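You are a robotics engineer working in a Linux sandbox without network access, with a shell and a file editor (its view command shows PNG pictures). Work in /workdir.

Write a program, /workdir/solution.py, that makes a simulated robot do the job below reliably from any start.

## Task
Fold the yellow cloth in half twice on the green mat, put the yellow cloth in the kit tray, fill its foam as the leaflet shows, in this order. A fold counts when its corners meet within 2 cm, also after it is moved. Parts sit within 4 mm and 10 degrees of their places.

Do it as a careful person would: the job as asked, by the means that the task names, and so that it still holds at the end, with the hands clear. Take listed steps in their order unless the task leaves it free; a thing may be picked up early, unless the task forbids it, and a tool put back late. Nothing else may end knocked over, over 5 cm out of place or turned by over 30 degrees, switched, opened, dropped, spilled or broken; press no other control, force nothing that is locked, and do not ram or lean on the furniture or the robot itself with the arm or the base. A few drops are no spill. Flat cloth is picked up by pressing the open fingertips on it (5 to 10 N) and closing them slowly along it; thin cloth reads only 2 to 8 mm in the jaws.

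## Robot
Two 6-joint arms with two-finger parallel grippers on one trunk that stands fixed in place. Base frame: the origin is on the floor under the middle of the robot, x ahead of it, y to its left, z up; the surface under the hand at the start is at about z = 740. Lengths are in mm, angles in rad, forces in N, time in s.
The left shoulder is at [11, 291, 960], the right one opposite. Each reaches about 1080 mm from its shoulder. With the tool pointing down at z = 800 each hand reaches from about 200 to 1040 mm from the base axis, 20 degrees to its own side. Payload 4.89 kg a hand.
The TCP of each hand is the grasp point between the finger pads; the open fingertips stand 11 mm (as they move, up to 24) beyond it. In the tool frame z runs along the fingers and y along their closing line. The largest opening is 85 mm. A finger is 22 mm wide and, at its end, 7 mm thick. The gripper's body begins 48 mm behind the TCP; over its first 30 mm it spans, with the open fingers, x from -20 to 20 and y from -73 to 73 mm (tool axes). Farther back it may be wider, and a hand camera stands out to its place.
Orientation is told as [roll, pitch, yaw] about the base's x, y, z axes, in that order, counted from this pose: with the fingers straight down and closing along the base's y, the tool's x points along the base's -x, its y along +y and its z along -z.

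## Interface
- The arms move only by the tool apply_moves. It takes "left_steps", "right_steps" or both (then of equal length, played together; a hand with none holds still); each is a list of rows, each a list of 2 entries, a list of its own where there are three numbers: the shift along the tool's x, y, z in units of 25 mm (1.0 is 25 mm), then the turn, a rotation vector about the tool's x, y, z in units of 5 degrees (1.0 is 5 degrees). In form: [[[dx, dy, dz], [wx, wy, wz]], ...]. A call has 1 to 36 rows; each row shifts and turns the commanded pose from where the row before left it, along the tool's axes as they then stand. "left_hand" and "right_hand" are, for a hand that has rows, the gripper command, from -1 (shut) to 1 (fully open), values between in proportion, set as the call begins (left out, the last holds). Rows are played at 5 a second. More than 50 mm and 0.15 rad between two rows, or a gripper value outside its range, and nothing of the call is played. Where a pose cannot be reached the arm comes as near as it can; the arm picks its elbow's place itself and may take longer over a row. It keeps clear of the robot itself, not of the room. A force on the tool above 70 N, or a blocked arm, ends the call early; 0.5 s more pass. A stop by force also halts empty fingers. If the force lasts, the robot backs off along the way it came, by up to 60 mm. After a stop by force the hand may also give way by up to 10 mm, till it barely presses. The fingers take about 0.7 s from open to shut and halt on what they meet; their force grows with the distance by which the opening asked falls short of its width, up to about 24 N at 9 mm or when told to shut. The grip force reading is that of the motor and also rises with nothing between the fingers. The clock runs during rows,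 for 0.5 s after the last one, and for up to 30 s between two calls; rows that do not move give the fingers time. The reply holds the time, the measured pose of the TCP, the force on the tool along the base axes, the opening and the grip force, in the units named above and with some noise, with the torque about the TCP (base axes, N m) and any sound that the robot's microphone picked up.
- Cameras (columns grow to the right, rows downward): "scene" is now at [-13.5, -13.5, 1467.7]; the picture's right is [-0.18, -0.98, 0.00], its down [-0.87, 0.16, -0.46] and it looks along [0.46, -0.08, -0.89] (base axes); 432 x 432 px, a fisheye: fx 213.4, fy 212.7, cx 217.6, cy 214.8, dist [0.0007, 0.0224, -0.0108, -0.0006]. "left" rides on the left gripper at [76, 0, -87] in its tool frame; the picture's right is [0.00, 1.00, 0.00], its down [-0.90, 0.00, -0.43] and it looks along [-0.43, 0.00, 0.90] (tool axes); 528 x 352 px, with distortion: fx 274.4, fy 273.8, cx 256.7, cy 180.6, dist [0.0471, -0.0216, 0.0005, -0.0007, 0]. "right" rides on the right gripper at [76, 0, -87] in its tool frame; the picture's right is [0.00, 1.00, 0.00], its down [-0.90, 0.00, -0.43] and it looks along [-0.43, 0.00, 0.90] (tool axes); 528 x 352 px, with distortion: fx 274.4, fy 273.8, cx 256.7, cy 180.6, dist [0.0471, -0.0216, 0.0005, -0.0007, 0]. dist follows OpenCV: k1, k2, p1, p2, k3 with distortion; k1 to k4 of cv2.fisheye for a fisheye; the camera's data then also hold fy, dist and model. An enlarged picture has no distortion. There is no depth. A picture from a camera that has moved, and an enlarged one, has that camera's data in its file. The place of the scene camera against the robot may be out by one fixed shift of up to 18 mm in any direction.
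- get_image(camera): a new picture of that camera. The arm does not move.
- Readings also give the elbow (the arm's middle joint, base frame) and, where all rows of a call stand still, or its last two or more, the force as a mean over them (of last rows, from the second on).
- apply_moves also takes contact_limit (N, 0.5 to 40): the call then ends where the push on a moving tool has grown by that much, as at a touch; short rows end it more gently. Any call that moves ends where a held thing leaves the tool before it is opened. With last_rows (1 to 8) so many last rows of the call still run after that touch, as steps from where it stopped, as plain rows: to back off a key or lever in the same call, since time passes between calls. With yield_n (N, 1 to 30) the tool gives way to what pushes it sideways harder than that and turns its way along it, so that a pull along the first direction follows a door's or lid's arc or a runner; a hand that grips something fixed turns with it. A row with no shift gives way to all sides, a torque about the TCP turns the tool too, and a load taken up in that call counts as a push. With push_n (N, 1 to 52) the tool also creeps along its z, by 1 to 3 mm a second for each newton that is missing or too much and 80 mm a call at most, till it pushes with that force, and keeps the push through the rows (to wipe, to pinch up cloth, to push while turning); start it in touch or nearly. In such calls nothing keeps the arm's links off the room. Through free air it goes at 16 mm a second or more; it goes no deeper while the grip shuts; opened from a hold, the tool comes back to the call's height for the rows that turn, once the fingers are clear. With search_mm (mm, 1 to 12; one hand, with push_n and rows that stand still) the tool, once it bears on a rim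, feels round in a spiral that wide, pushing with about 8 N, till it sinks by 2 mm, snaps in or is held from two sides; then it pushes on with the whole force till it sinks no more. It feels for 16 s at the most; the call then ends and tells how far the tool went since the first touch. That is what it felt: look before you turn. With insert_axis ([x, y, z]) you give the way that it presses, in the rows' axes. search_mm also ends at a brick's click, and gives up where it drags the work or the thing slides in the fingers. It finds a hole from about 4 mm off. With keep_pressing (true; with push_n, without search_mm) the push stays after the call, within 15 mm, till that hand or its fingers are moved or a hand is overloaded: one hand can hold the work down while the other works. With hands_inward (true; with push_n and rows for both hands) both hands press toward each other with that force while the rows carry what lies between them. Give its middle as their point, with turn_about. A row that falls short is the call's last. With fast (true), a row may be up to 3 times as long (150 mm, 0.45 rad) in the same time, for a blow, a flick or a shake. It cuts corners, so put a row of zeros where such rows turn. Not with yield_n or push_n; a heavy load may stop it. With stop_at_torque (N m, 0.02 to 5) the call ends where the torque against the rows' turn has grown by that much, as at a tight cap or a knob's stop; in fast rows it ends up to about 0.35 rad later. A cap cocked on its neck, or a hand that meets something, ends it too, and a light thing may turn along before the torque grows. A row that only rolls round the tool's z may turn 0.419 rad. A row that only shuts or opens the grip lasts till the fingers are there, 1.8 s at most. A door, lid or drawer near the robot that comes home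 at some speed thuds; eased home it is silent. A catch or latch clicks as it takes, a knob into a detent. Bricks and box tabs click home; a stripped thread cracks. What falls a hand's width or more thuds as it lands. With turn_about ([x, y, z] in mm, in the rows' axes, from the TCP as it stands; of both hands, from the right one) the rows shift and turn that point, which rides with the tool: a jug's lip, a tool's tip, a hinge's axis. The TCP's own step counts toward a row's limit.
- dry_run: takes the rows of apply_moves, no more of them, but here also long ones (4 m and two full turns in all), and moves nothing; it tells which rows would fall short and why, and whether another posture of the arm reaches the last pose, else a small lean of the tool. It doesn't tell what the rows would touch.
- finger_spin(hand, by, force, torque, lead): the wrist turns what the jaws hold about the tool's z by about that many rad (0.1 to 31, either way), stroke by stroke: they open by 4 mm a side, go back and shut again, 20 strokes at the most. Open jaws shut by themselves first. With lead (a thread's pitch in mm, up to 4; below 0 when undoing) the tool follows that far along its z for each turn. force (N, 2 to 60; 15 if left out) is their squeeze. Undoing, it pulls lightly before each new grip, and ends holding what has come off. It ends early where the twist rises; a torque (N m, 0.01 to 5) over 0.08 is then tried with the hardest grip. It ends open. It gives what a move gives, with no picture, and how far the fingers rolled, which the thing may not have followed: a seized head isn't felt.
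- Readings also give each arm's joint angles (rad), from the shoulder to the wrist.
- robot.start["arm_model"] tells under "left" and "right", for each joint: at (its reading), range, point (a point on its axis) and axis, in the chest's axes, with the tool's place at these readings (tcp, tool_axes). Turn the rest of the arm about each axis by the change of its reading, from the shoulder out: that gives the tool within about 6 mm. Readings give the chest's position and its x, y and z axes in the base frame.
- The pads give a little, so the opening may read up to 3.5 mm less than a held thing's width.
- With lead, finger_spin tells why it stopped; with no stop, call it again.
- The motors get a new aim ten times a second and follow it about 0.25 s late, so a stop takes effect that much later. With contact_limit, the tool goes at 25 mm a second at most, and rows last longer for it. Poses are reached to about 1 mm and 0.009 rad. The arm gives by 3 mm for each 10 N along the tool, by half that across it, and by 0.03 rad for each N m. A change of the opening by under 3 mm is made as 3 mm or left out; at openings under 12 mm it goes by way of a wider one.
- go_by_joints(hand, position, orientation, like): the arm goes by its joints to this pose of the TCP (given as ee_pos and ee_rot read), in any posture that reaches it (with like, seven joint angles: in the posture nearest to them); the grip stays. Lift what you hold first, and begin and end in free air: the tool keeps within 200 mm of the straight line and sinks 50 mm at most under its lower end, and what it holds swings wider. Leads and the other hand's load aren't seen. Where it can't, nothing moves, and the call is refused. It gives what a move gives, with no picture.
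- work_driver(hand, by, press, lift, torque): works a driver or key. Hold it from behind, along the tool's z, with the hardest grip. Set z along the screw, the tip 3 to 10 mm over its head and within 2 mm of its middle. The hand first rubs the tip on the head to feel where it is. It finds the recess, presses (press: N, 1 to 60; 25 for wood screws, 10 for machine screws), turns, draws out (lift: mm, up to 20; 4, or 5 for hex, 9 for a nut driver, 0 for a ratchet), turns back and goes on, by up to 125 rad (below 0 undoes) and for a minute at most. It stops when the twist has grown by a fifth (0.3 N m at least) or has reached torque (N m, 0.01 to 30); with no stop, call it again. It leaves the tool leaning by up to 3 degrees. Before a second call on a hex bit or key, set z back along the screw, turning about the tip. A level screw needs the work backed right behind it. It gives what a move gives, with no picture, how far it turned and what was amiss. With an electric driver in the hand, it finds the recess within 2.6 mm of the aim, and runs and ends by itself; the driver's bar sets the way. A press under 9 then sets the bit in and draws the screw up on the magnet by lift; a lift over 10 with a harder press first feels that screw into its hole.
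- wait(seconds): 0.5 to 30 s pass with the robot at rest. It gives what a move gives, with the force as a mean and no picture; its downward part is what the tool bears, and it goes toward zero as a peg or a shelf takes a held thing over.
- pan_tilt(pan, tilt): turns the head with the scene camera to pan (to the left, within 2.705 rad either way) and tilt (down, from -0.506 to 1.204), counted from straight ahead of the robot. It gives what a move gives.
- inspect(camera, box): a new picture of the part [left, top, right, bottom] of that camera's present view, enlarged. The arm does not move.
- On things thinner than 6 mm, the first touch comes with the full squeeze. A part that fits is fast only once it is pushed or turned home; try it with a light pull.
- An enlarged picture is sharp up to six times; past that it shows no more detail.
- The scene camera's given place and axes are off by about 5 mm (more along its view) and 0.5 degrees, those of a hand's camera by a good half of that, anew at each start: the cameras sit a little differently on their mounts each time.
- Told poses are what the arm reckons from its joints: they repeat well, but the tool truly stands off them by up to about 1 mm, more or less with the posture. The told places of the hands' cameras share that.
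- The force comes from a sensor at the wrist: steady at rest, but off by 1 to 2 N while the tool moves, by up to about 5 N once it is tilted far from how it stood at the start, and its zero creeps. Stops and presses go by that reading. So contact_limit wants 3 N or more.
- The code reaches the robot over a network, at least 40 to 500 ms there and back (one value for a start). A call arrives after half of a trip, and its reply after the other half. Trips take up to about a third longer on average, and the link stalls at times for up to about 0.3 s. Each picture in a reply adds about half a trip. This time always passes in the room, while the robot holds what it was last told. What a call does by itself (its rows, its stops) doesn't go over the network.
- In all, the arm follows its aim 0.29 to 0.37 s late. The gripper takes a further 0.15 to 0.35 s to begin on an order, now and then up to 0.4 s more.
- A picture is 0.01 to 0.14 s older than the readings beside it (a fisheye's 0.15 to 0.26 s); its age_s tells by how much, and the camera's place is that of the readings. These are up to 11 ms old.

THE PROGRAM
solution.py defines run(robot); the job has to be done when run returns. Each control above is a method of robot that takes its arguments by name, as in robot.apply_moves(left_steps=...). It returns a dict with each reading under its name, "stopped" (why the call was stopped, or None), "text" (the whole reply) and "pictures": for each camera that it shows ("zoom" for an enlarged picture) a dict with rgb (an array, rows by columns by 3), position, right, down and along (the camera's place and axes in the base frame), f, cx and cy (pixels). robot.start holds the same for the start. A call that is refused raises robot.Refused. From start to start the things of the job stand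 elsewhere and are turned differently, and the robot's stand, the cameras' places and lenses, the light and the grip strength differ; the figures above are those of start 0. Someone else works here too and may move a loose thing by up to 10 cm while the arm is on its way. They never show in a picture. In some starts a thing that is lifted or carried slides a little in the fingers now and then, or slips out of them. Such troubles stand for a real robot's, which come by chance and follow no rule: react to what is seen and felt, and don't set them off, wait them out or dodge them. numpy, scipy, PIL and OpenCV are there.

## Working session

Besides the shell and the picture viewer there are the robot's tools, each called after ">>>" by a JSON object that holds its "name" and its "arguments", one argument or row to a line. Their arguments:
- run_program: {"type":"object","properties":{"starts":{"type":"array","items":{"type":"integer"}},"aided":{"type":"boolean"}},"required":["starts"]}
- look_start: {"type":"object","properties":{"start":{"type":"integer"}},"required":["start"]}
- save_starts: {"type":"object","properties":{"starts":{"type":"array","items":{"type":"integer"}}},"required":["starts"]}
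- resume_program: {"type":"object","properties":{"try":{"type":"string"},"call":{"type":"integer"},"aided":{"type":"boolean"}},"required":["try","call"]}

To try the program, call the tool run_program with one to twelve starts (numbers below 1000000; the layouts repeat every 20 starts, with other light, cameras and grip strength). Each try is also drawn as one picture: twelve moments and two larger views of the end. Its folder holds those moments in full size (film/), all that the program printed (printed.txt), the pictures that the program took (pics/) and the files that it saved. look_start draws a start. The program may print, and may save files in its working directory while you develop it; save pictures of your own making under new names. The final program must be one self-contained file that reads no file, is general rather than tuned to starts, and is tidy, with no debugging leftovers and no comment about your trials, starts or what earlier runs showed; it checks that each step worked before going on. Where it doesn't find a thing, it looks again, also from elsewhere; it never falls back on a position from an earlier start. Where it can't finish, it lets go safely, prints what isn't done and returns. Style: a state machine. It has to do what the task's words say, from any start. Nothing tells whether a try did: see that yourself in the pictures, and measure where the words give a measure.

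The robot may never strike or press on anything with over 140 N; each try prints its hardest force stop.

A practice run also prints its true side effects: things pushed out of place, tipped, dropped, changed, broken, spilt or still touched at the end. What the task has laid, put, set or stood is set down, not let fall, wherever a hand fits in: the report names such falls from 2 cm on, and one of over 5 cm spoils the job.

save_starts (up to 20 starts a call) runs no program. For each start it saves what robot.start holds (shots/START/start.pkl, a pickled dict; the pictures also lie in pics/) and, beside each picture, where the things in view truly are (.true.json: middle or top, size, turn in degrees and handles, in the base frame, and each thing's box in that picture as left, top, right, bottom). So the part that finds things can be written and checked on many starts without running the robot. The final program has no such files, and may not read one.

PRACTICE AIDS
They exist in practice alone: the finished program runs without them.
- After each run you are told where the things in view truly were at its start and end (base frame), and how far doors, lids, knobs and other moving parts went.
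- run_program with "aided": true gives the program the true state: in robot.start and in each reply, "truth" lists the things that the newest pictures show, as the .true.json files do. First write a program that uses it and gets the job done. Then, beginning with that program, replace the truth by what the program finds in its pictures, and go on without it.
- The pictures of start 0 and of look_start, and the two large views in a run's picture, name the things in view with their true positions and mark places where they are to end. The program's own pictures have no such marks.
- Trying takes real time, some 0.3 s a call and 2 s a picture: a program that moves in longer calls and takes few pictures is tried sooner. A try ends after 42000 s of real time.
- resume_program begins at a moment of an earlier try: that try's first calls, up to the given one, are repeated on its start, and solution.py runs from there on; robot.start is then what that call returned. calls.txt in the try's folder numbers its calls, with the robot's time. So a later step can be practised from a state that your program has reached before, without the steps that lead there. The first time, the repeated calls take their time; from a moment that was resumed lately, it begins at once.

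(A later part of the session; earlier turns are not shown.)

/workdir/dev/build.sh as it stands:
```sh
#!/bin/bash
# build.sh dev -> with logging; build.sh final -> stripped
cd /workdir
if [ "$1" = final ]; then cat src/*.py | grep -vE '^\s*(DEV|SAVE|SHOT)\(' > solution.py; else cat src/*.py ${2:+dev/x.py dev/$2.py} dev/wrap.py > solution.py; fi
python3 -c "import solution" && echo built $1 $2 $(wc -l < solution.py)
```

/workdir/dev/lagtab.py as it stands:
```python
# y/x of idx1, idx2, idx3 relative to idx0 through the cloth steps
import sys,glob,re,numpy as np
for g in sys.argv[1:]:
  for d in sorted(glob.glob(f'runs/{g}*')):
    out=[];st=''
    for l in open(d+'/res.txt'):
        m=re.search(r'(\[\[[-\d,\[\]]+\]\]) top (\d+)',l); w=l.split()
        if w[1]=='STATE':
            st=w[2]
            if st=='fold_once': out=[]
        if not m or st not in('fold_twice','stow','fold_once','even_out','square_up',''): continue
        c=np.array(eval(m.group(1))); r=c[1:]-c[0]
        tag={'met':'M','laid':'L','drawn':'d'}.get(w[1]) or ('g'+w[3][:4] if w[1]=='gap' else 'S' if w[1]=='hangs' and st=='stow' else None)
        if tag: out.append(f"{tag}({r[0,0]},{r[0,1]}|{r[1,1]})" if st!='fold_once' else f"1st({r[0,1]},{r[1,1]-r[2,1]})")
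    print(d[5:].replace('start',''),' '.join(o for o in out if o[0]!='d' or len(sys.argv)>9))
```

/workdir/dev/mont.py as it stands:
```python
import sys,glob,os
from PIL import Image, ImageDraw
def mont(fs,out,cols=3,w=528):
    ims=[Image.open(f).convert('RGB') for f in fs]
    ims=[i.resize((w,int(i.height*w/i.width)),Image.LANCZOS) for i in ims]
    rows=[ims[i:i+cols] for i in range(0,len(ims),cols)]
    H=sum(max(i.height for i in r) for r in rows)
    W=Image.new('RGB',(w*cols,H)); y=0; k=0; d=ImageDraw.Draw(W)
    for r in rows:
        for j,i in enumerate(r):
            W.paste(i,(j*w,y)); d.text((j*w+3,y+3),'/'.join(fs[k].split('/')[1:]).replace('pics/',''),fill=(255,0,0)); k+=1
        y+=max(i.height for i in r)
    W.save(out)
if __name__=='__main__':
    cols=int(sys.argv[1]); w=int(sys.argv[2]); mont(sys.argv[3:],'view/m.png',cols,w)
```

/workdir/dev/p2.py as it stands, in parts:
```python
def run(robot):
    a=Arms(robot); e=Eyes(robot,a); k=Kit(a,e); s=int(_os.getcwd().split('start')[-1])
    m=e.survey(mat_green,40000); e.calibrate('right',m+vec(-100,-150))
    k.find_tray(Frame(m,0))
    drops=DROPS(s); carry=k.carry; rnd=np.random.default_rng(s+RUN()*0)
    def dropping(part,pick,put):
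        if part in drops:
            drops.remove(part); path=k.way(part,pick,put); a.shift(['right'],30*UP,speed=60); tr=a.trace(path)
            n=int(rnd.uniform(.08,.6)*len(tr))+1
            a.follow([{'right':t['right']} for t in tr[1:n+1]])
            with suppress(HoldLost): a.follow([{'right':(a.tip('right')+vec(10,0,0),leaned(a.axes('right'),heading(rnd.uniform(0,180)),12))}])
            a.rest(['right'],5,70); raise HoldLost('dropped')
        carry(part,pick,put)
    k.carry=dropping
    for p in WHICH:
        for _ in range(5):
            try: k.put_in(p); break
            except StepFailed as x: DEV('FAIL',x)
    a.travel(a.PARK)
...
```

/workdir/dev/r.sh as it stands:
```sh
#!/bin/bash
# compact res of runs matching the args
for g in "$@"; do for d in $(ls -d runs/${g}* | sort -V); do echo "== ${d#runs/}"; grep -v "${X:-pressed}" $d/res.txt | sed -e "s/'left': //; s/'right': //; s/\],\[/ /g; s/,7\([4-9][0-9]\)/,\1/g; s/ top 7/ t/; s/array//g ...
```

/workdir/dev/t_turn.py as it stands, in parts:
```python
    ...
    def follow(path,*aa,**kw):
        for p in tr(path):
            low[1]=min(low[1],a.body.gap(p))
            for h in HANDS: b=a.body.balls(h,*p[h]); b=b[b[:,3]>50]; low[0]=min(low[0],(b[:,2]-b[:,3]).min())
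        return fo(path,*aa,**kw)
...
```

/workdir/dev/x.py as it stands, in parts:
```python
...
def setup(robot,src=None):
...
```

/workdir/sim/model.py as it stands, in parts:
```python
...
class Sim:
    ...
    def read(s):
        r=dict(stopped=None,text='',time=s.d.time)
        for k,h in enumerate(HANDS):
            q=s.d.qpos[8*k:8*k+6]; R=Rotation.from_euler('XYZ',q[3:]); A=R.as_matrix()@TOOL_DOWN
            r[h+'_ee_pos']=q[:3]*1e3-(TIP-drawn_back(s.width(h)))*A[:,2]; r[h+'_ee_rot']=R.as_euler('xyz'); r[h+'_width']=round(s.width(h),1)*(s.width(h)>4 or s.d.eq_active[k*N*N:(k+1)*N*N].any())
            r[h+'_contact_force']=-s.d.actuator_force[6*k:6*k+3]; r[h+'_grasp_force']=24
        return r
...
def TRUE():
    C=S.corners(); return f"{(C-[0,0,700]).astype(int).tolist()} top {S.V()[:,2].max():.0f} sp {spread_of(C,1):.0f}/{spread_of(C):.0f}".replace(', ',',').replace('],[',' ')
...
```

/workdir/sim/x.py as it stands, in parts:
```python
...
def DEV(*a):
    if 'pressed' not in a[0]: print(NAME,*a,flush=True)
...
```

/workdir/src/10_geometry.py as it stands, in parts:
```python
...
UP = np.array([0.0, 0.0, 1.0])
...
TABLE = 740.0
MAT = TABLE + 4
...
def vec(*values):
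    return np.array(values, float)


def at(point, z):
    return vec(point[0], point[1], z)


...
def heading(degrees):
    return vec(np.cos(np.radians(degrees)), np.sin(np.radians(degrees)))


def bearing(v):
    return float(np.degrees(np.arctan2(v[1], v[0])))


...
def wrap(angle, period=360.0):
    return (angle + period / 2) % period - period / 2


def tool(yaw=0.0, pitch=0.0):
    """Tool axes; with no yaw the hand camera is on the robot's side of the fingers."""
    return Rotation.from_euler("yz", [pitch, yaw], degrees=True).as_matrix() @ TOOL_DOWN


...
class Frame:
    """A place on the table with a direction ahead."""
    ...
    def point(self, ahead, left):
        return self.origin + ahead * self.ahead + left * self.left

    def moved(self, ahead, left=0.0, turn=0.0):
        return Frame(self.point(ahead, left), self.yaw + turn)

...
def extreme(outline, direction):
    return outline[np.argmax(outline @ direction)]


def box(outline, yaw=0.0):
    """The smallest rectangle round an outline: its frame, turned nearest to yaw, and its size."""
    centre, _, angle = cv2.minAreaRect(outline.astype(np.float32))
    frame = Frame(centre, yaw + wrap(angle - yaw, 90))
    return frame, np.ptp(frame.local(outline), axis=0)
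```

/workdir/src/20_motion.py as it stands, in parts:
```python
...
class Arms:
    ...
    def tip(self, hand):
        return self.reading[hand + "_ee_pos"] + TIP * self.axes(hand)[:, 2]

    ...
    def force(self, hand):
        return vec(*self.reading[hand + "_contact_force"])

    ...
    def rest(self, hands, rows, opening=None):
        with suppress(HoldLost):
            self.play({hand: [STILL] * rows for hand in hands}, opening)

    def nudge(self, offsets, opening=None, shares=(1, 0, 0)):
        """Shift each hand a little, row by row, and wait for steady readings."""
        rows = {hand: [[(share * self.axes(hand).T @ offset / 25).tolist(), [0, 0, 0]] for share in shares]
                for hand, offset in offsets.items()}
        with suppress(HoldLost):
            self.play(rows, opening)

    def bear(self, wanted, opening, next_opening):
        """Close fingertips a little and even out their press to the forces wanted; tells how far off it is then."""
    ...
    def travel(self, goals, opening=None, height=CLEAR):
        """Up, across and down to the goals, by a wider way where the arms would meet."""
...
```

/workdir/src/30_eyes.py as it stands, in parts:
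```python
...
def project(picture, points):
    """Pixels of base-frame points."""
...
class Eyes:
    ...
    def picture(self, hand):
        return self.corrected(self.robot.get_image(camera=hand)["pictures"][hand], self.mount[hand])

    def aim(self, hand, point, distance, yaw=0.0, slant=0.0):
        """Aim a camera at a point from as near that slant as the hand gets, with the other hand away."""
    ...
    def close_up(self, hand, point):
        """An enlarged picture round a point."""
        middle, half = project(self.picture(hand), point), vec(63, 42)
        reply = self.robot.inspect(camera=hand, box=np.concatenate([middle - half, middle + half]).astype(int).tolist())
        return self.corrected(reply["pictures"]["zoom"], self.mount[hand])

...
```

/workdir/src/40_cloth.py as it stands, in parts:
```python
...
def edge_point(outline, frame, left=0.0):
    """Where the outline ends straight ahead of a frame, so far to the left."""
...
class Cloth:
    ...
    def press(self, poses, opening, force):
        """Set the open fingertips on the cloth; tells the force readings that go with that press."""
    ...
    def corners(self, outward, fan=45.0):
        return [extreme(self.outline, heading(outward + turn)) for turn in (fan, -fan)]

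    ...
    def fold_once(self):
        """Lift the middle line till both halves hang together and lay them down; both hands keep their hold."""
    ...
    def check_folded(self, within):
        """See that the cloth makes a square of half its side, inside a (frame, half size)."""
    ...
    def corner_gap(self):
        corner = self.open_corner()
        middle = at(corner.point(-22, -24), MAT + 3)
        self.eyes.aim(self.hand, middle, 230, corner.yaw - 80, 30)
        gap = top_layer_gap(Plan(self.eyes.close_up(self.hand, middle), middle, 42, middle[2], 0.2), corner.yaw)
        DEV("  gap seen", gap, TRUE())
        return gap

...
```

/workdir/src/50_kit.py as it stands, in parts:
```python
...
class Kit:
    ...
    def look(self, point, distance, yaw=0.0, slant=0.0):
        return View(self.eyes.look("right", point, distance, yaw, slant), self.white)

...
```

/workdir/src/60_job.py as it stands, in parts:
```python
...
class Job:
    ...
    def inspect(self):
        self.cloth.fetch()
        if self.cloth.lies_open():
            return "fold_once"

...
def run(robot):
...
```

View /workdir/view/m.png

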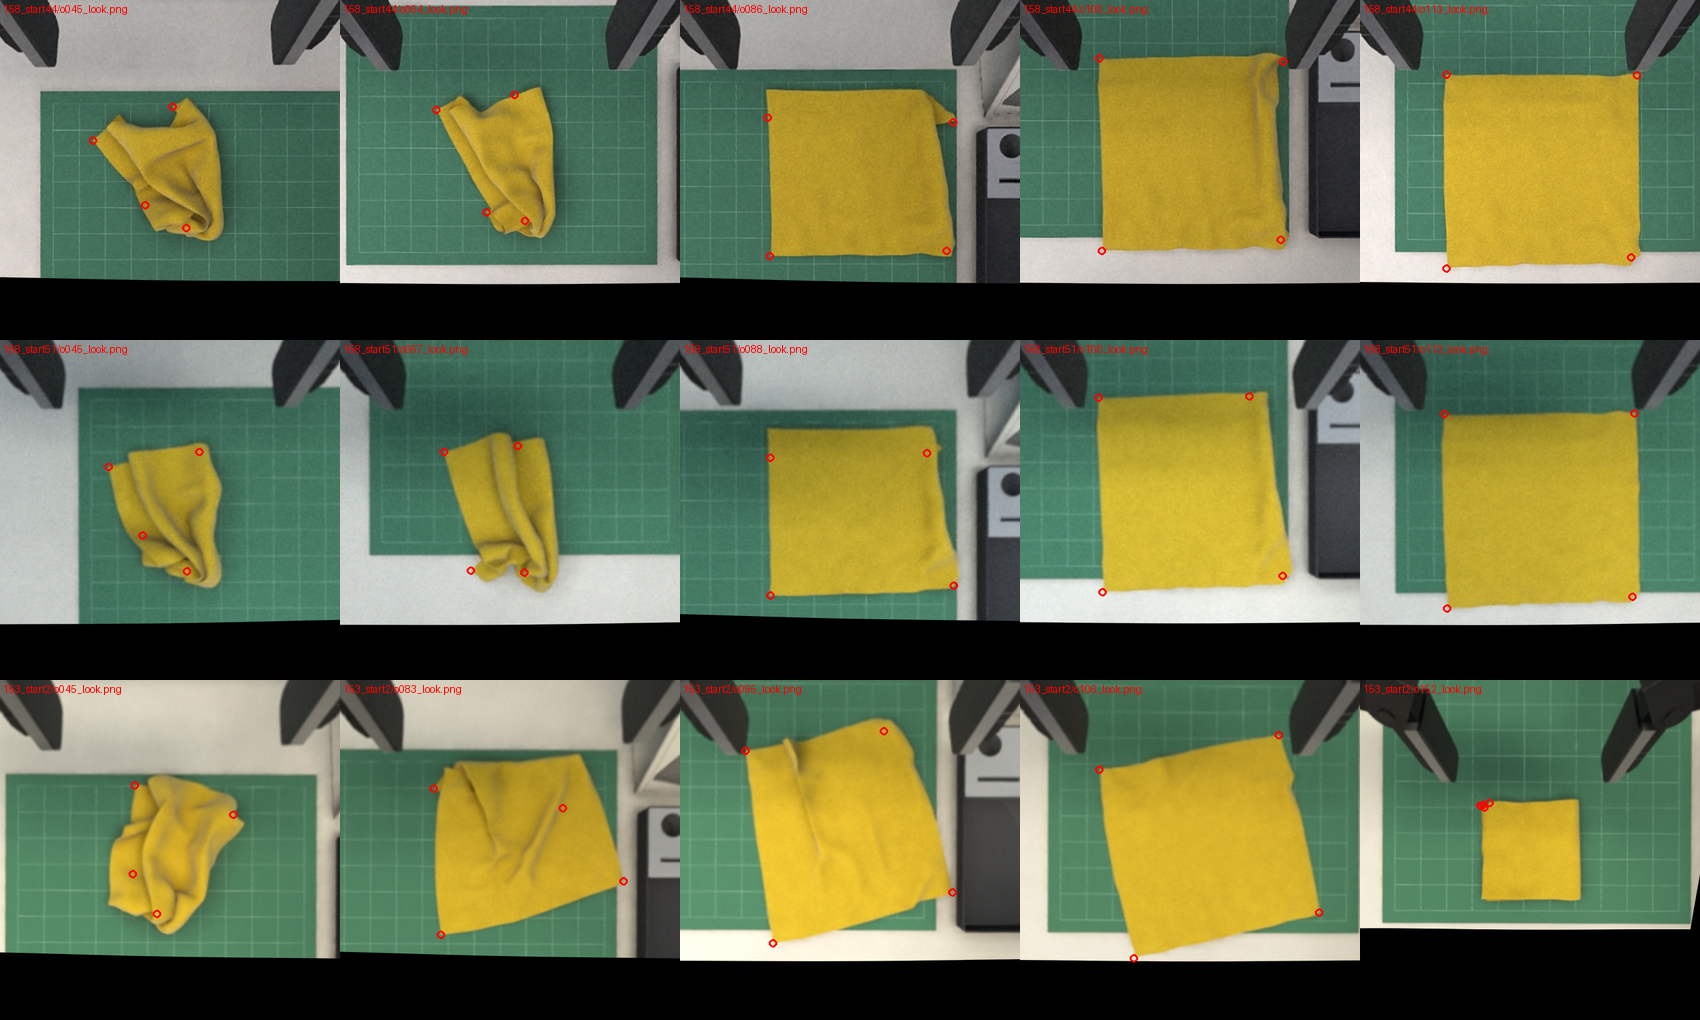

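```bash
cd /workdir
cat > dev/i1.py <<'E'

def side_look(c,name,p,hand='right'):
    for k,(yaw,sl) in enumerate(((0,45),(80,45))):
        c.eyes.aim(hand,p,200,yaw,sl)
        pic=c.eyes.close_up(hand,p); o=pic['rgb'].copy()
        for q in SPY.corners(): cv2.circle(o,tuple(int(v) for v in project(pic,q)),4,(255,0,0),1)
        cv2.imwrite(f'o{SPY.n:03d}_{name}{k}.png',o[...,::-1])
def _run(robot):
    a,e,c,bay,s=setup(robot)
    c.look()
    fr=box(c.outline)[0]; out=heading(fr.yaw-135); cor=extreme(c.outline,out); DEV('corner',cor,TRUE())
    P=at(cor-15*out,MAT)
    side_look(c,'a',P)
    for k,ins in enumerate((22,10)):
        c.press({'right':(at(cor-ins*out,MAT+3),tool(wrap(bearing(out)+90,180)))},0,8)
        DEV('on',a.force('right'),TRUE())
        a.rest(['right'],10)
        a.nudge({'right':30*UP}); DEV('off',TRUE())
        side_look(c,'bc'[k],P)
    c.look()
    c.fold_once()
E
dev/build.sh dev i1
```

```text
built dev i1 1721
```

>>> {"name": "resume_program", "arguments": {
  "try": "158_start44",
  "call": 113,
  "aided": true
}}

```text
start 44: the program ran to its end; ended at 739 s after 281 calls; force stops 0; side effects: none; picture: runs/159_start44/film.png
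truly, at the start (base frame, mm): yellow cloth middle [736.0, 213.0, 761.0], its own corners [[699.0, 258.0, 745.0], [664.0, 195.0, 745.0], [850.0, 216.0, 745.0], [798.0, 338.0, 745.0]], 30% lying open; green mat top [675.0, 180.0, 744.0], turned 90.0 degrees; kit tray top [580.0, -190.0, 744.0], turned -90.0 degrees; blue spray bottle middle [733.0, -427.0, 789.0], turned -82.0 degrees; red primer bottle middle [759.0, -358.0, 774.0], turned 19.0 degrees; green wax tube middle [562.0, -344.0, 780.0], turned -133.0 degrees; pocket squeegee middle [509.0, -345.0, 789.0], turned -90.0 degrees; felt block middle [659.0, -347.0, 770.0], turned -109.0 degrees; kit tray middle [630.0, -190.0, 755.0], turned -90.0 degrees; cleaning kit leaflet middle [911.0, -305.0, 873.0], turned -86.0 degrees
truly, at the end (base frame, mm): yellow cloth middle [573.0, -200.0, 748.0], its own corners [[648.0, -136.0, 745.0], [638.0, -153.0, 750.0], [645.0, -129.0, 746.0], [647.0, -132.0, 746.0]], 26% lying open; green mat top [675.0, 180.0, 744.0], turned 90.0 degrees; kit tray top [580.0, -190.0, 744.0], turned -90.0 degrees; blue spray bottle middle [753.0, -128.0, 793.0], turned -38.0 degrees; red primer bottle middle [752.0, -189.0, 778.0], turned -41.0 degrees; green wax tube middle [752.0, -251.0, 784.0], turned -163.0 degrees; pocket squeegee middle [700.0, -142.0, 789.0], turned 90.0 degrees; felt block middle [703.0, -239.0, 774.0], turned -91.0 degrees; kit tray middle [630.0, -190.0, 755.0], turned -90.0 degrees; cleaning kit leaflet middle [911.0, -305.0, 873.0], turned -86.0 degrees; brush middle [530.0, 745.0, 749.0], turned -96.0 degrees; wax tin middle [430.0, 735.0, 748.0], turned -100.0 degrees
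The kit is packed.
```

```bash
cd /workdir && sed -i 's/^def _run(robot)/def run(robot)/' dev/i1.py && dev/build.sh dev i1
```

```text
built dev i1 1721
```

>>> {"name": "resume_program", "arguments": {
  "try": "158_start44",
  "call": 113,
  "aided": true
}}

```text
start 44: the program ran to its end; ended at 312 s after 66 calls; force stops 0; side effects: microfibre is still touched; picture: runs/160_start44/film.png
truly, at the start (base frame, mm): yellow cloth middle [736.0, 213.0, 761.0], its own corners [[699.0, 258.0, 745.0], [664.0, 195.0, 745.0], [850.0, 216.0, 745.0], [798.0, 338.0, 745.0]], 30% lying open; green mat top [675.0, 180.0, 744.0], turned 90.0 degrees; kit tray top [580.0, -190.0, 744.0], turned -90.0 degrees; blue spray bottle middle [733.0, -427.0, 789.0], turned -82.0 degrees; red primer bottle middle [759.0, -358.0, 774.0], turned 19.0 degrees; green wax tube middle [562.0, -344.0, 780.0], turned -133.0 degrees; pocket squeegee middle [509.0, -345.0, 789.0], turned -90.0 degrees; felt block middle [659.0, -347.0, 770.0], turned -109.0 degrees; kit tray middle [630.0, -190.0, 755.0], turned -90.0 degrees; cleaning kit leaflet middle [911.0, -305.0, 873.0], turned -86.0 degrees
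truly, at the end (base frame, mm): yellow cloth middle [594.0, 110.0, 748.0], its own corners [[665.0, 259.0, 745.0], [649.0, -24.0, 749.0], [662.0, -36.0, 757.0], [663.0, 257.0, 747.0]], 50% lying open; green mat top [675.0, 180.0, 744.0], turned 90.0 degrees; kit tray top [580.0, -190.0, 744.0], turned -90.0 degrees; kit tray middle [630.0, -190.0, 755.0], turned -90.0 degrees
```

```bash
cd /workdir && X=zzz dev/r.sh 160; python3 dev/mont.py 2 700 runs/160*/o*_[abc][01].png
```

```text
== 160_start44
5 look 87534 297. 303. 0.6295986175537109 451,339,42 468,56,41 747,47,51 748,339,45 t51 sp 416
5 corner 458. 55. 451,339,42 468,56,41 747,47,51 748,339,45 t51 sp 416
20 pressed 1.2
20 on -1.3 -1.7 7.2 451,339,42 471,58,41 747,47,51 748,339,45 t51 sp 416
22 off 451,339,42 470,58,41 747,47,51 748,339,45 t51 sp 416
36 pressed 0.9
36 on -1.5 -1.3 7.9 451,339,42 472,59,41 747,47,51 748,339,45 t51 sp 416
38 off 451,339,42 470,58,41 747,47,51 748,339,45 t51 sp 416
49 look 87476 296. 303. 0.7673082947731018 451,339,42 470,58,41 747,47,51 748,339,45 t51 sp 416
54 pressed 1.4, 1.0
61 take 2.4, 43.5, 2.1, 43.3 468,344,45 471,58,42 733,47,53 737,339,45 t59 sp 398
65 hangs 2.1, 2.1 768,258,55 762,-23,61 778,-35,63 771,257,64 top 903 sp 293
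66 laid 665,259,45 649,-24,49 662,-36,57 663,257,47 t68 sp 295
```

View /workdir/view/m.png

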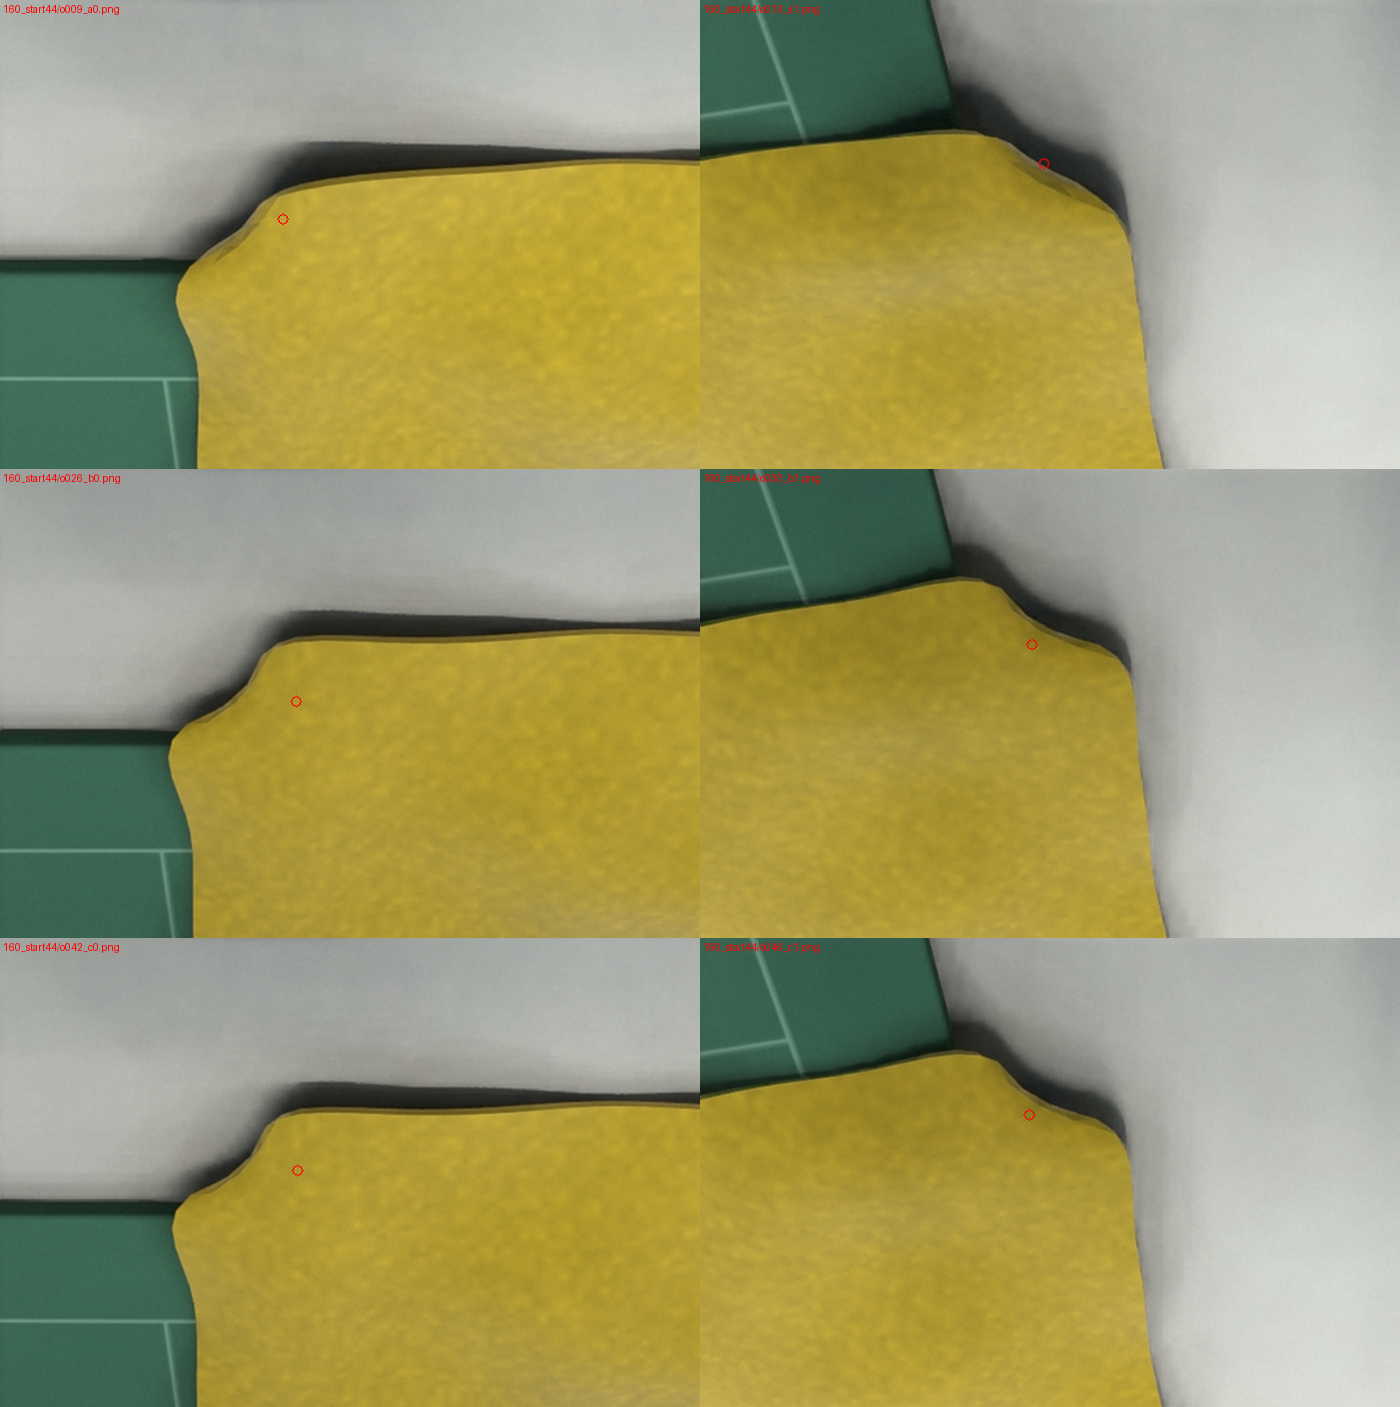

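```bash
cd /workdir
python3 - <<'E'
s=open('/workdir/dev/i1.py').read()
s=s[:s.index('def run')]+'''def run(robot):
    a,e,c,bay,s=setup(robot)
    c.look()
    fr,size=box(c.outline); out=fr.moved(-size[0]/2,-size[1]/2,-135); cor=Frame(edge_point(c.outline,out),out.yaw); DEV('corner',cor.origin,TRUE())
    P=at(cor.point(-15,0),MAT)
    ax=tool(wrap(out.yaw,180)); Z=TABLE
    pose=lambda d,h:{'right':(at(cor.point(d,0),Z+h),ax)}
    a.travel(pose(4,30),0,MAT+110)
    for d,h in ((4,15),(-1,12),(-6,10),(-11,8.5),(-16,7),(-21,5)):
        a.follow([pose(d,h)],speed=25,contact_limit=5); DEV('at',d,h,a.force('right'),TRUE())
    a.follow([pose(-21,0)],speed=10,contact_limit=5); DEV('down',a.tip('right')[2]-Z,a.force('right'),TRUE())
    a.nudge({'right':30*UP}); DEV('off',TRUE())
    side_look(c,'b',P)
    c.look()
    c.fold_once()
'''
open('/workdir/dev/i1.py','w').write(s)
E
dev/build.sh dev i1
```

```text
built dev i1 1722
```

>>> {"name": "resume_program", "arguments": {
  "try": "158_start44",
  "call": 113,
  "aided": true
}}

```text
start 44: the program ran to its end; ended at 266 s after 41 calls; force stops 0; side effects: microfibre is still touched; picture: runs/161_start44/film.png
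truly, at the start (base frame, mm): yellow cloth middle [736.0, 213.0, 761.0], its own corners [[699.0, 258.0, 745.0], [664.0, 195.0, 745.0], [850.0, 216.0, 745.0], [798.0, 338.0, 745.0]], 30% lying open; green mat top [675.0, 180.0, 744.0], turned 90.0 degrees; kit tray top [580.0, -190.0, 744.0], turned -90.0 degrees; blue spray bottle middle [733.0, -427.0, 789.0], turned -82.0 degrees; red primer bottle middle [759.0, -358.0, 774.0], turned 19.0 degrees; green wax tube middle [562.0, -344.0, 780.0], turned -133.0 degrees; pocket squeegee middle [509.0, -345.0, 789.0], turned -90.0 degrees; felt block middle [659.0, -347.0, 770.0], turned -109.0 degrees; kit tray middle [630.0, -190.0, 755.0], turned -90.0 degrees; cleaning kit leaflet middle [911.0, -305.0, 873.0], turned -86.0 degrees
truly, at the end (base frame, mm): yellow cloth middle [594.0, 112.0, 748.0], its own corners [[664.0, 261.0, 745.0], [659.0, -30.0, 755.0], [662.0, -32.0, 761.0], [661.0, 260.0, 747.0]], 49% lying open; green mat top [675.0, 180.0, 744.0], turned 90.0 degrees; kit tray top [580.0, -190.0, 744.0], turned -90.0 degrees; kit tray middle [630.0, -190.0, 755.0], turned -90.0 degrees
```

```bash
cd /workdir && X=zzz dev/r.sh 161; python3 dev/mont.py 2 500 runs/161*/o*_[abc][01].png
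```

```text
== 161_start44
5 look 87534 297. 303. 0.6295986175537109 451,339,42 468,56,41 747,47,51 748,339,45 t51 sp 416
5 corner 463.9 50.2 451,339,42 468,56,41 747,47,51 748,339,45 t51 sp 416
7 at 4 15 0.6 -0.3 0.4 451,339,42 468,56,41 747,47,51 748,339,45 t51 sp 416
8 at -1 12 0.6 -0.2 -0.5 451,339,42 468,56,41 747,47,51 748,339,45 t51 sp 416
9 at -6 10 -0.4 -1. -0.6 451,339,42 469,57,41 747,47,51 748,339,45 t51 sp 416
10 at -11 8.5 0.2 -1.1 -0.2 451,339,42 470,58,41 747,47,51 748,339,45 t51 sp 416
11 at -16 7 0.3 -0.9 -0.9 451,339,42 470,58,41 747,47,51 748,339,45 t51 sp 416
12 at -21 5 -0.9 -1.6 0.5 451,339,42 473,60,41 747,47,51 748,339,45 t51 sp 416
13 down 5.4 -0.8 -1. 0.8 451,339,42 473,60,41 747,47,51 748,339,45 t51 sp 416
14 off 451,339,42 471,59,41 747,47,51 748,339,45 t51 sp 416
25 look 87415 296. 303. 0.7957234978675842 451,339,42 471,59,41 747,47,51 748,339,45 t51 sp 416
31 pressed 1.6, 1.1
36 take 2.4, 43.9, 2.1, 44.3 468,344,45 471,58,43 736,49,54 736,342,45 t60 sp 399
40 hangs 2.1, 2.1 768,258,56 763,-23,61 779,-34,62 772,257,64 top 903 sp 292
41 laid 664,261,45 659,-30,55 662,-32,61 661,260,47 t66 sp 293
```

View /workdir/view/m.png

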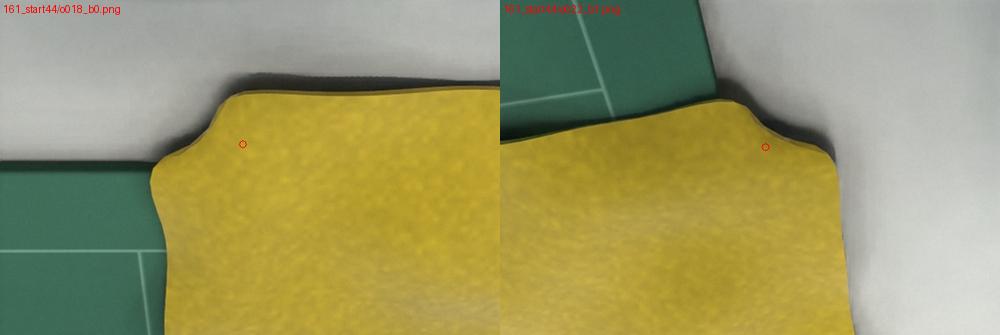

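```bash
cd /workdir
cat > dev/i2.py <<'E'

def hem_look(c,name,hand='left'):
    fr,size=box(c.outline); p=at(fr.point(size[0]/2,0),MAT+5)
    c.eyes.aim(hand,p,210,-150,55)
    m=project(c.eyes.picture(hand),p); half=vec(126,60)
    pic=c.eyes.robot.inspect(camera=hand,box=np.concatenate([m-half,m+half]).astype(int).tolist())['pictures']['zoom']; o=pic['rgb'].copy()
    cv2.imwrite(f'o{SPY.n:03d}_hem{name}.png',o[...,::-1])
def run(robot):
    a,e,c,bay,s=setup(robot)
    c.check_folded(c.on_mat)
    hem_look(c,'a')
    fr,size=box(c.outline); out=fr.moved(size[0]/2-16,0,-90); hg=Frame(edge_point(c.outline,out),out.yaw); DEV('hinge',hg.origin,TRUE())
    ax=tool(wrap(out.yaw+90,180))
    pose=lambda d,h:{'left':(at(hg.point(d,0),MAT+h),ax)}
    a.travel(pose(14,40),0,MAT+80)
    for d,h in ((14,11),(2,9),(-4,6),(-7,4)):
        a.follow([pose(d,h)],speed=25); DEV('at',d,h,a.force('left'),TRUE())
    w={'left':a.force('left')[2]+5}
    for k in range(8):
        if a.bear(w,0,0)<1.2: break
    DEV('down',a.tip('left')[2]-MAT,a.force('left'),TRUE())
    a.nudge({'left':30*UP}); DEV('off',TRUE())
    hem_look(c,'b')
    c.check_folded(c.on_mat); c.corner_gap()
E
dev/build.sh dev i2
```

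```text
built dev i2 1724
```

>>> {"name": "resume_program", "arguments": {
  "try": "158_start44",
  "call": 175,
  "aided": true
}}

```text
start 44: the program ran to its end; ended at 376 s after 34 calls; force stops 0; side effects: none; picture: runs/162_start44/film.png
truly, at the start (base frame, mm): yellow cloth middle [736.0, 213.0, 761.0], its own corners [[699.0, 258.0, 745.0], [664.0, 195.0, 745.0], [850.0, 216.0, 745.0], [798.0, 338.0, 745.0]], 30% lying open; green mat top [675.0, 180.0, 744.0], turned 90.0 degrees; kit tray top [580.0, -190.0, 744.0], turned -90.0 degrees; blue spray bottle middle [733.0, -427.0, 789.0], turned -82.0 degrees; red primer bottle middle [759.0, -358.0, 774.0], turned 19.0 degrees; green wax tube middle [562.0, -344.0, 780.0], turned -133.0 degrees; pocket squeegee middle [509.0, -345.0, 789.0], turned -90.0 degrees; felt block middle [659.0, -347.0, 770.0], turned -109.0 degrees; kit tray middle [630.0, -190.0, 755.0], turned -90.0 degrees; cleaning kit leaflet middle [911.0, -305.0, 873.0], turned -86.0 degrees
truly, at the end (base frame, mm): yellow cloth middle [592.0, 189.0, 749.0], its own corners [[660.0, 262.0, 745.0], [654.0, 235.0, 750.0], [660.0, 259.0, 747.0], [662.0, 259.0, 746.0]], 26% lying open; green mat top [675.0, 180.0, 744.0], turned 90.0 degrees; kit tray top [580.0, -190.0, 744.0], turned -90.0 degrees; blue spray bottle middle [733.0, -427.0, 789.0], turned -82.0 degrees; red primer bottle middle [759.0, -358.0, 774.0], turned 19.0 degrees; green wax tube middle [562.0, -344.0, 780.0], turned -133.0 degrees; pocket squeegee middle [509.0, -345.0, 789.0], turned -90.0 degrees; felt block middle [659.0, -347.0, 770.0], turned -109.0 degrees; kit tray middle [630.0, -190.0, 755.0], turned -90.0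 degrees; cleaning kit leaflet middle [911.0, -305.0, 873.0], turned -86.0 degrees
```

```bash
cd /workdir && X=zzz dev/r.sh 162; python3 dev/mont.py 1 1100 runs/162*/o*_hem?.png
```

```text
== 162_start44
5 look 23116 160. 154. -1.7 660,262,45 654,235,50 660,259,47 662,259,46 t67 sp 28
9 hinge 652.4 111.8 660,262,45 654,235,50 660,259,47 662,259,46 t67 sp 28
11 at 14 11 -0.6 -0.9 0.4 660,262,45 654,235,50 660,259,47 662,259,46 t67 sp 28
12 at 2 9 -0.1 -0.9 0.3 660,262,45 654,235,50 660,259,47 662,259,46 t66 sp 28
13 at -4 6 -0.7 -1.1 0.5 660,262,45 654,235,50 660,259,47 662,259,46 t73 sp 28
14 at -7 4 -0.5 -1.1 0.5 660,262,45 654,235,50 660,259,47 662,259,46 t76 sp 28
22 down -0.2998080002560073 -0.6 -0.9 4.9 660,262,45 654,235,50 660,259,47 662,259,46 t75 sp 28
23 off 660,262,45 654,235,50 660,259,47 662,259,46 t64 sp 28
30 look 23095 159. 154. -0.971038818359375 660,262,45 654,235,50 660,259,47 662,259,46 t64 sp 28
34 gap seen 16.1 660,262,45 654,235,50 660,259,47 662,259,46 t64 sp 28
```

View /workdir/view/m.png

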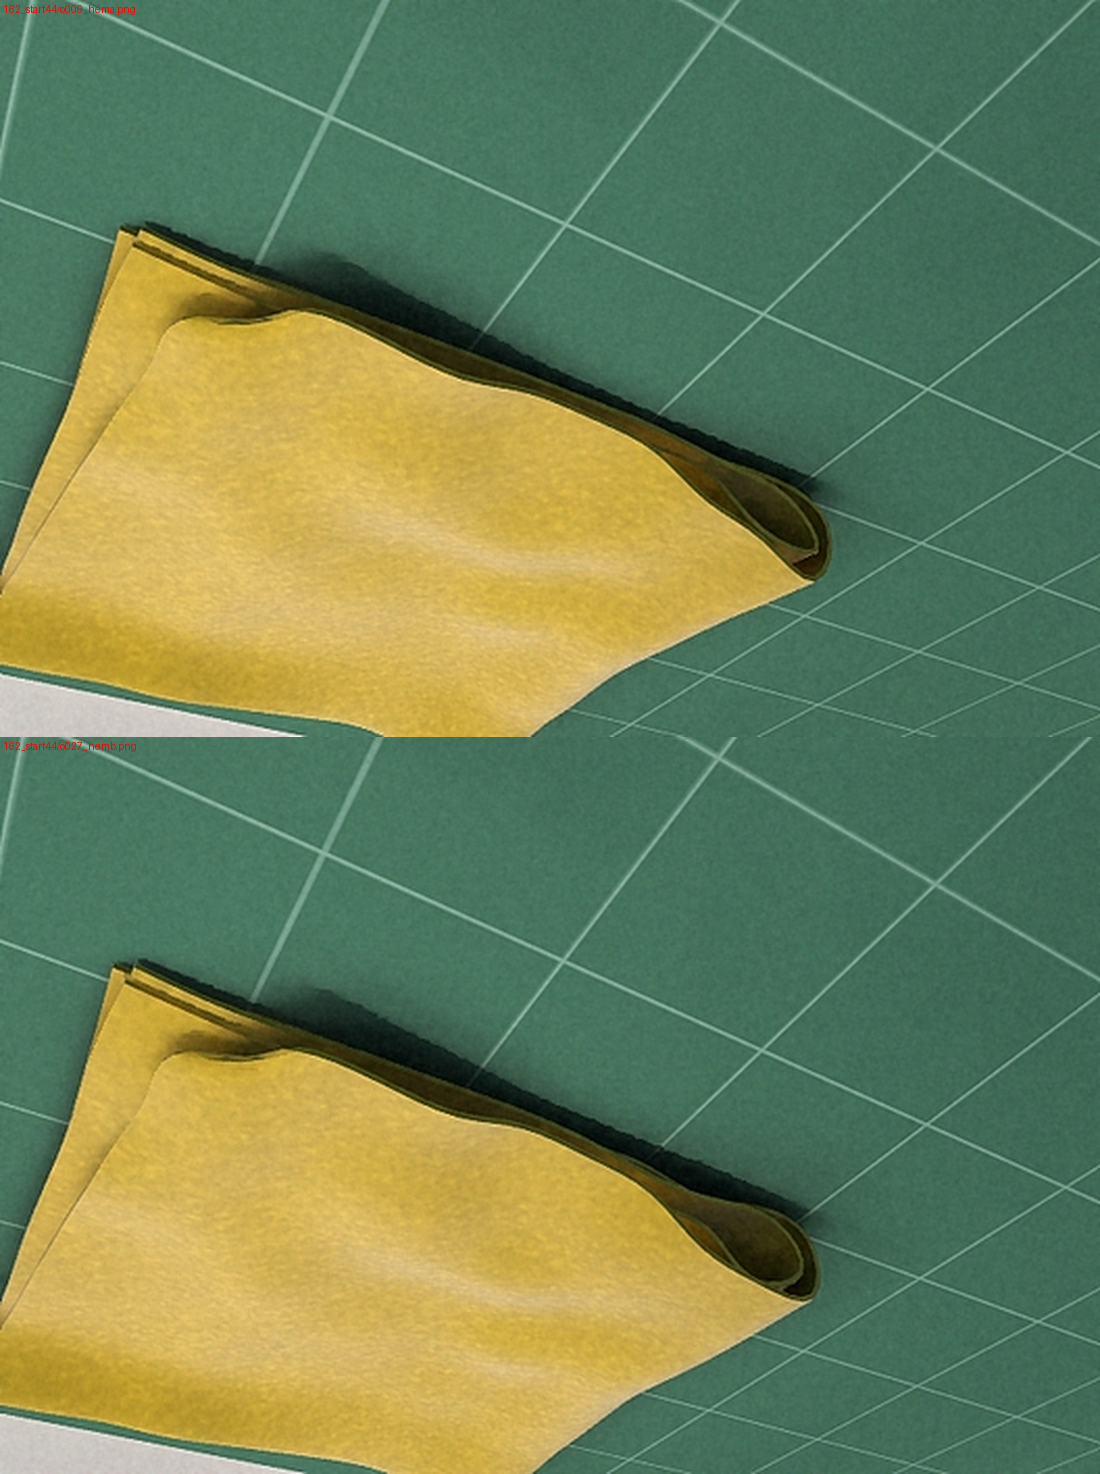

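```bash
cd /workdir && for d in runs/153* runs/158*; do echo -n "${d#runs/} dn=$(grep -c 'draw_near>let_go' $d/log.txt) $(grep -m1 take $d/res.txt | cut -c1-45) | $(grep diagonals $d/res.txt | head -1 | cut -d'[' -f2) | "; awk '/STATE fold_once/{f=1} f&&/laid/{print $0; exit}' $d/res.txt | tr -d '[]' | cut -c10-64; done
```

```text
153_start1 dn=2 63   take {'left': (6.1, 7.1)} [[695,288,754] | 6, 4, 8, 1] | d 713,262,746,711,-28,752,712,-36,757,710,255,748 top 7
153_start12 dn=0 61   take {'left': (2.4, 34.9), 'right': (4.1 | 6, 4, 3, 2] | d 663,260,745,665,-31,749,664,-34,753,662,256,747 top 7
153_start16 dn=0 60   take {'left': (2.5, 44.0), 'right': (7.1 | 9, 5, 4, 16] | d 716,261,745,711,-31,750,711,-37,754,714,255,747 top 7
153_start17 dn=0 59   take {'left': (2.4, 27.0), 'right': (7.2 | 5, 7, 6, 9] | d 663,-48,747,655,239,746,662,247,745,664,-48,745 top 7
153_start18 dn=2 60   take {'left': (7.7, 31.1)} [[742,232,751 | 6, 5, 6, 1] | d 714,249,745,707,-39,754,709,-42,757,710,247,747 top 7
153_start19 dn=2 60   take {'left': (7.9, 20.5)} [[728,298,750 | 4, 5, 8, 1] | d 713,261,745,700,-21,751,715,-38,754,713,257,747 top 7
153_start2 dn=0 58   take {'left': (0.0, 19.4), 'right': (2.9 | 3, 4, 3, 7] | d 713,260,745,711,-32,747,708,-31,748,712,253,747 top 7
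153_start3 dn=2 61   take {'left': (7.2, 20.3)} [[697,308,771 | 4, 3, 7, 2] | d 714,259,745,709,-30,754,706,-35,757,710,254,747 top 7
153_start6 dn=2 56   take {'left': (5.0, 24.5)} [[804,193,753 | 6, 3, 10, 3] | d 764,199,747,752,-86,754,761,-96,758,763,192,748 top 7
153_start7 dn=2 58   take {'left': (9.6, 25.1)} [[726,177,756 | 3, 2, 3, 1] | d 764,251,745,759,-39,755,764,-38,758,761,247,747 top 7
153_start8 dn=4 61   take {'left': (2.5, 31.0), 'right': (3.1 | 3, 2, 4, 2] | d 713,249,745,711,-43,747,712,-51,750,713,244,747 top 7
153_start9 dn=0 59   take {'left': (2.4, 28.7), 'right': (2.9 | 13, 3, 8, 5] | d 664,261,745,663,-31,751,663,-37,755,664,258,747 top 7
158_start40 dn=6 57   take {'left': (10.0, 20.9)} [[741,272,75 | 4, 8, 7, 5] | d 758,258,754,761,254,752,762,-39,745,760,-32,747 top 7
158_start41 dn=2 61   take {'left': (6.6, 15.5)} [[693,286,754 | 5, 7, 8, 1] | d 715,258,746,709,-30,752,710,-36,754,713,256,748 top 7
158_start44 dn=2 58   take {'left': (8.7, 38.4)} [[692,245,751 | 6, 3, 10, 1] | d 664,260,745,657,-31,755,661,-34,761,661,259,747 top 7
158_start45 dn=0 55   take {'left': (2.3, 19.1), 'right': (2.7 | 11, 4, 8, 1] | d 664,261,745,661,-29,754,661,-32,759,661,256,747 top 7
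158_start48 dn=4 61   take {'left': (2.4, 19.7), 'right': (7.1 | 10, 2, 4, 4] | d 714,249,750,703,235,760,712,-48,746,714,-46,745 top 7
158_start50 dn=0 60   take {'left': (2.3, 25.8), 'right': (3.3 | 8, 7, 9, 8] | d 716,249,745,703,-36,754,714,-44,758,707,238,757 top 7
158_start51 dn=2 61   take {'left': (10.0, 18.7)} [[664,318,74 | 5, 4, 7, 1] | d 714,259,745,707,-27,754,709,-29,759,713,258,747 top 7
158_start53 dn=0 58   take {'left': (2.4, 22.7), 'right': (3.5 | 5, 1, 6, 2] | d 715,258,745,709,-33,752,712,-26,749,712,256,748 top 7
158_start54 dn=0 59   take {'left': (2.4, 31.1), 'right': (3.6 | 4, 7, 6, 3] | d 662,200,745,661,-88,752,659,-94,756,662,199,747 top 7
158_start55 dn=0 59   take {'left': (3.6, 26.0), 'right': (7.6 | 1, 5, 9, 5] | d 713,198,745,714,-93,751,712,-93,752,709,199,746 top 7
158_start57 dn=0 61   take {'left': (2.4, 43.6), 'right': (6.8 | 5, 6, 10, 0] | d 664,251,745,652,-37,753,663,-44,755,661,250,747 top 7
158_start59 dn=2 58   take {'left': (9.1, 25.7)} [[729,285,762 | 6, 7, 7, 8] | d 713,261,747,707,-27,753,711,-33,759,713,256,748 top 7
```

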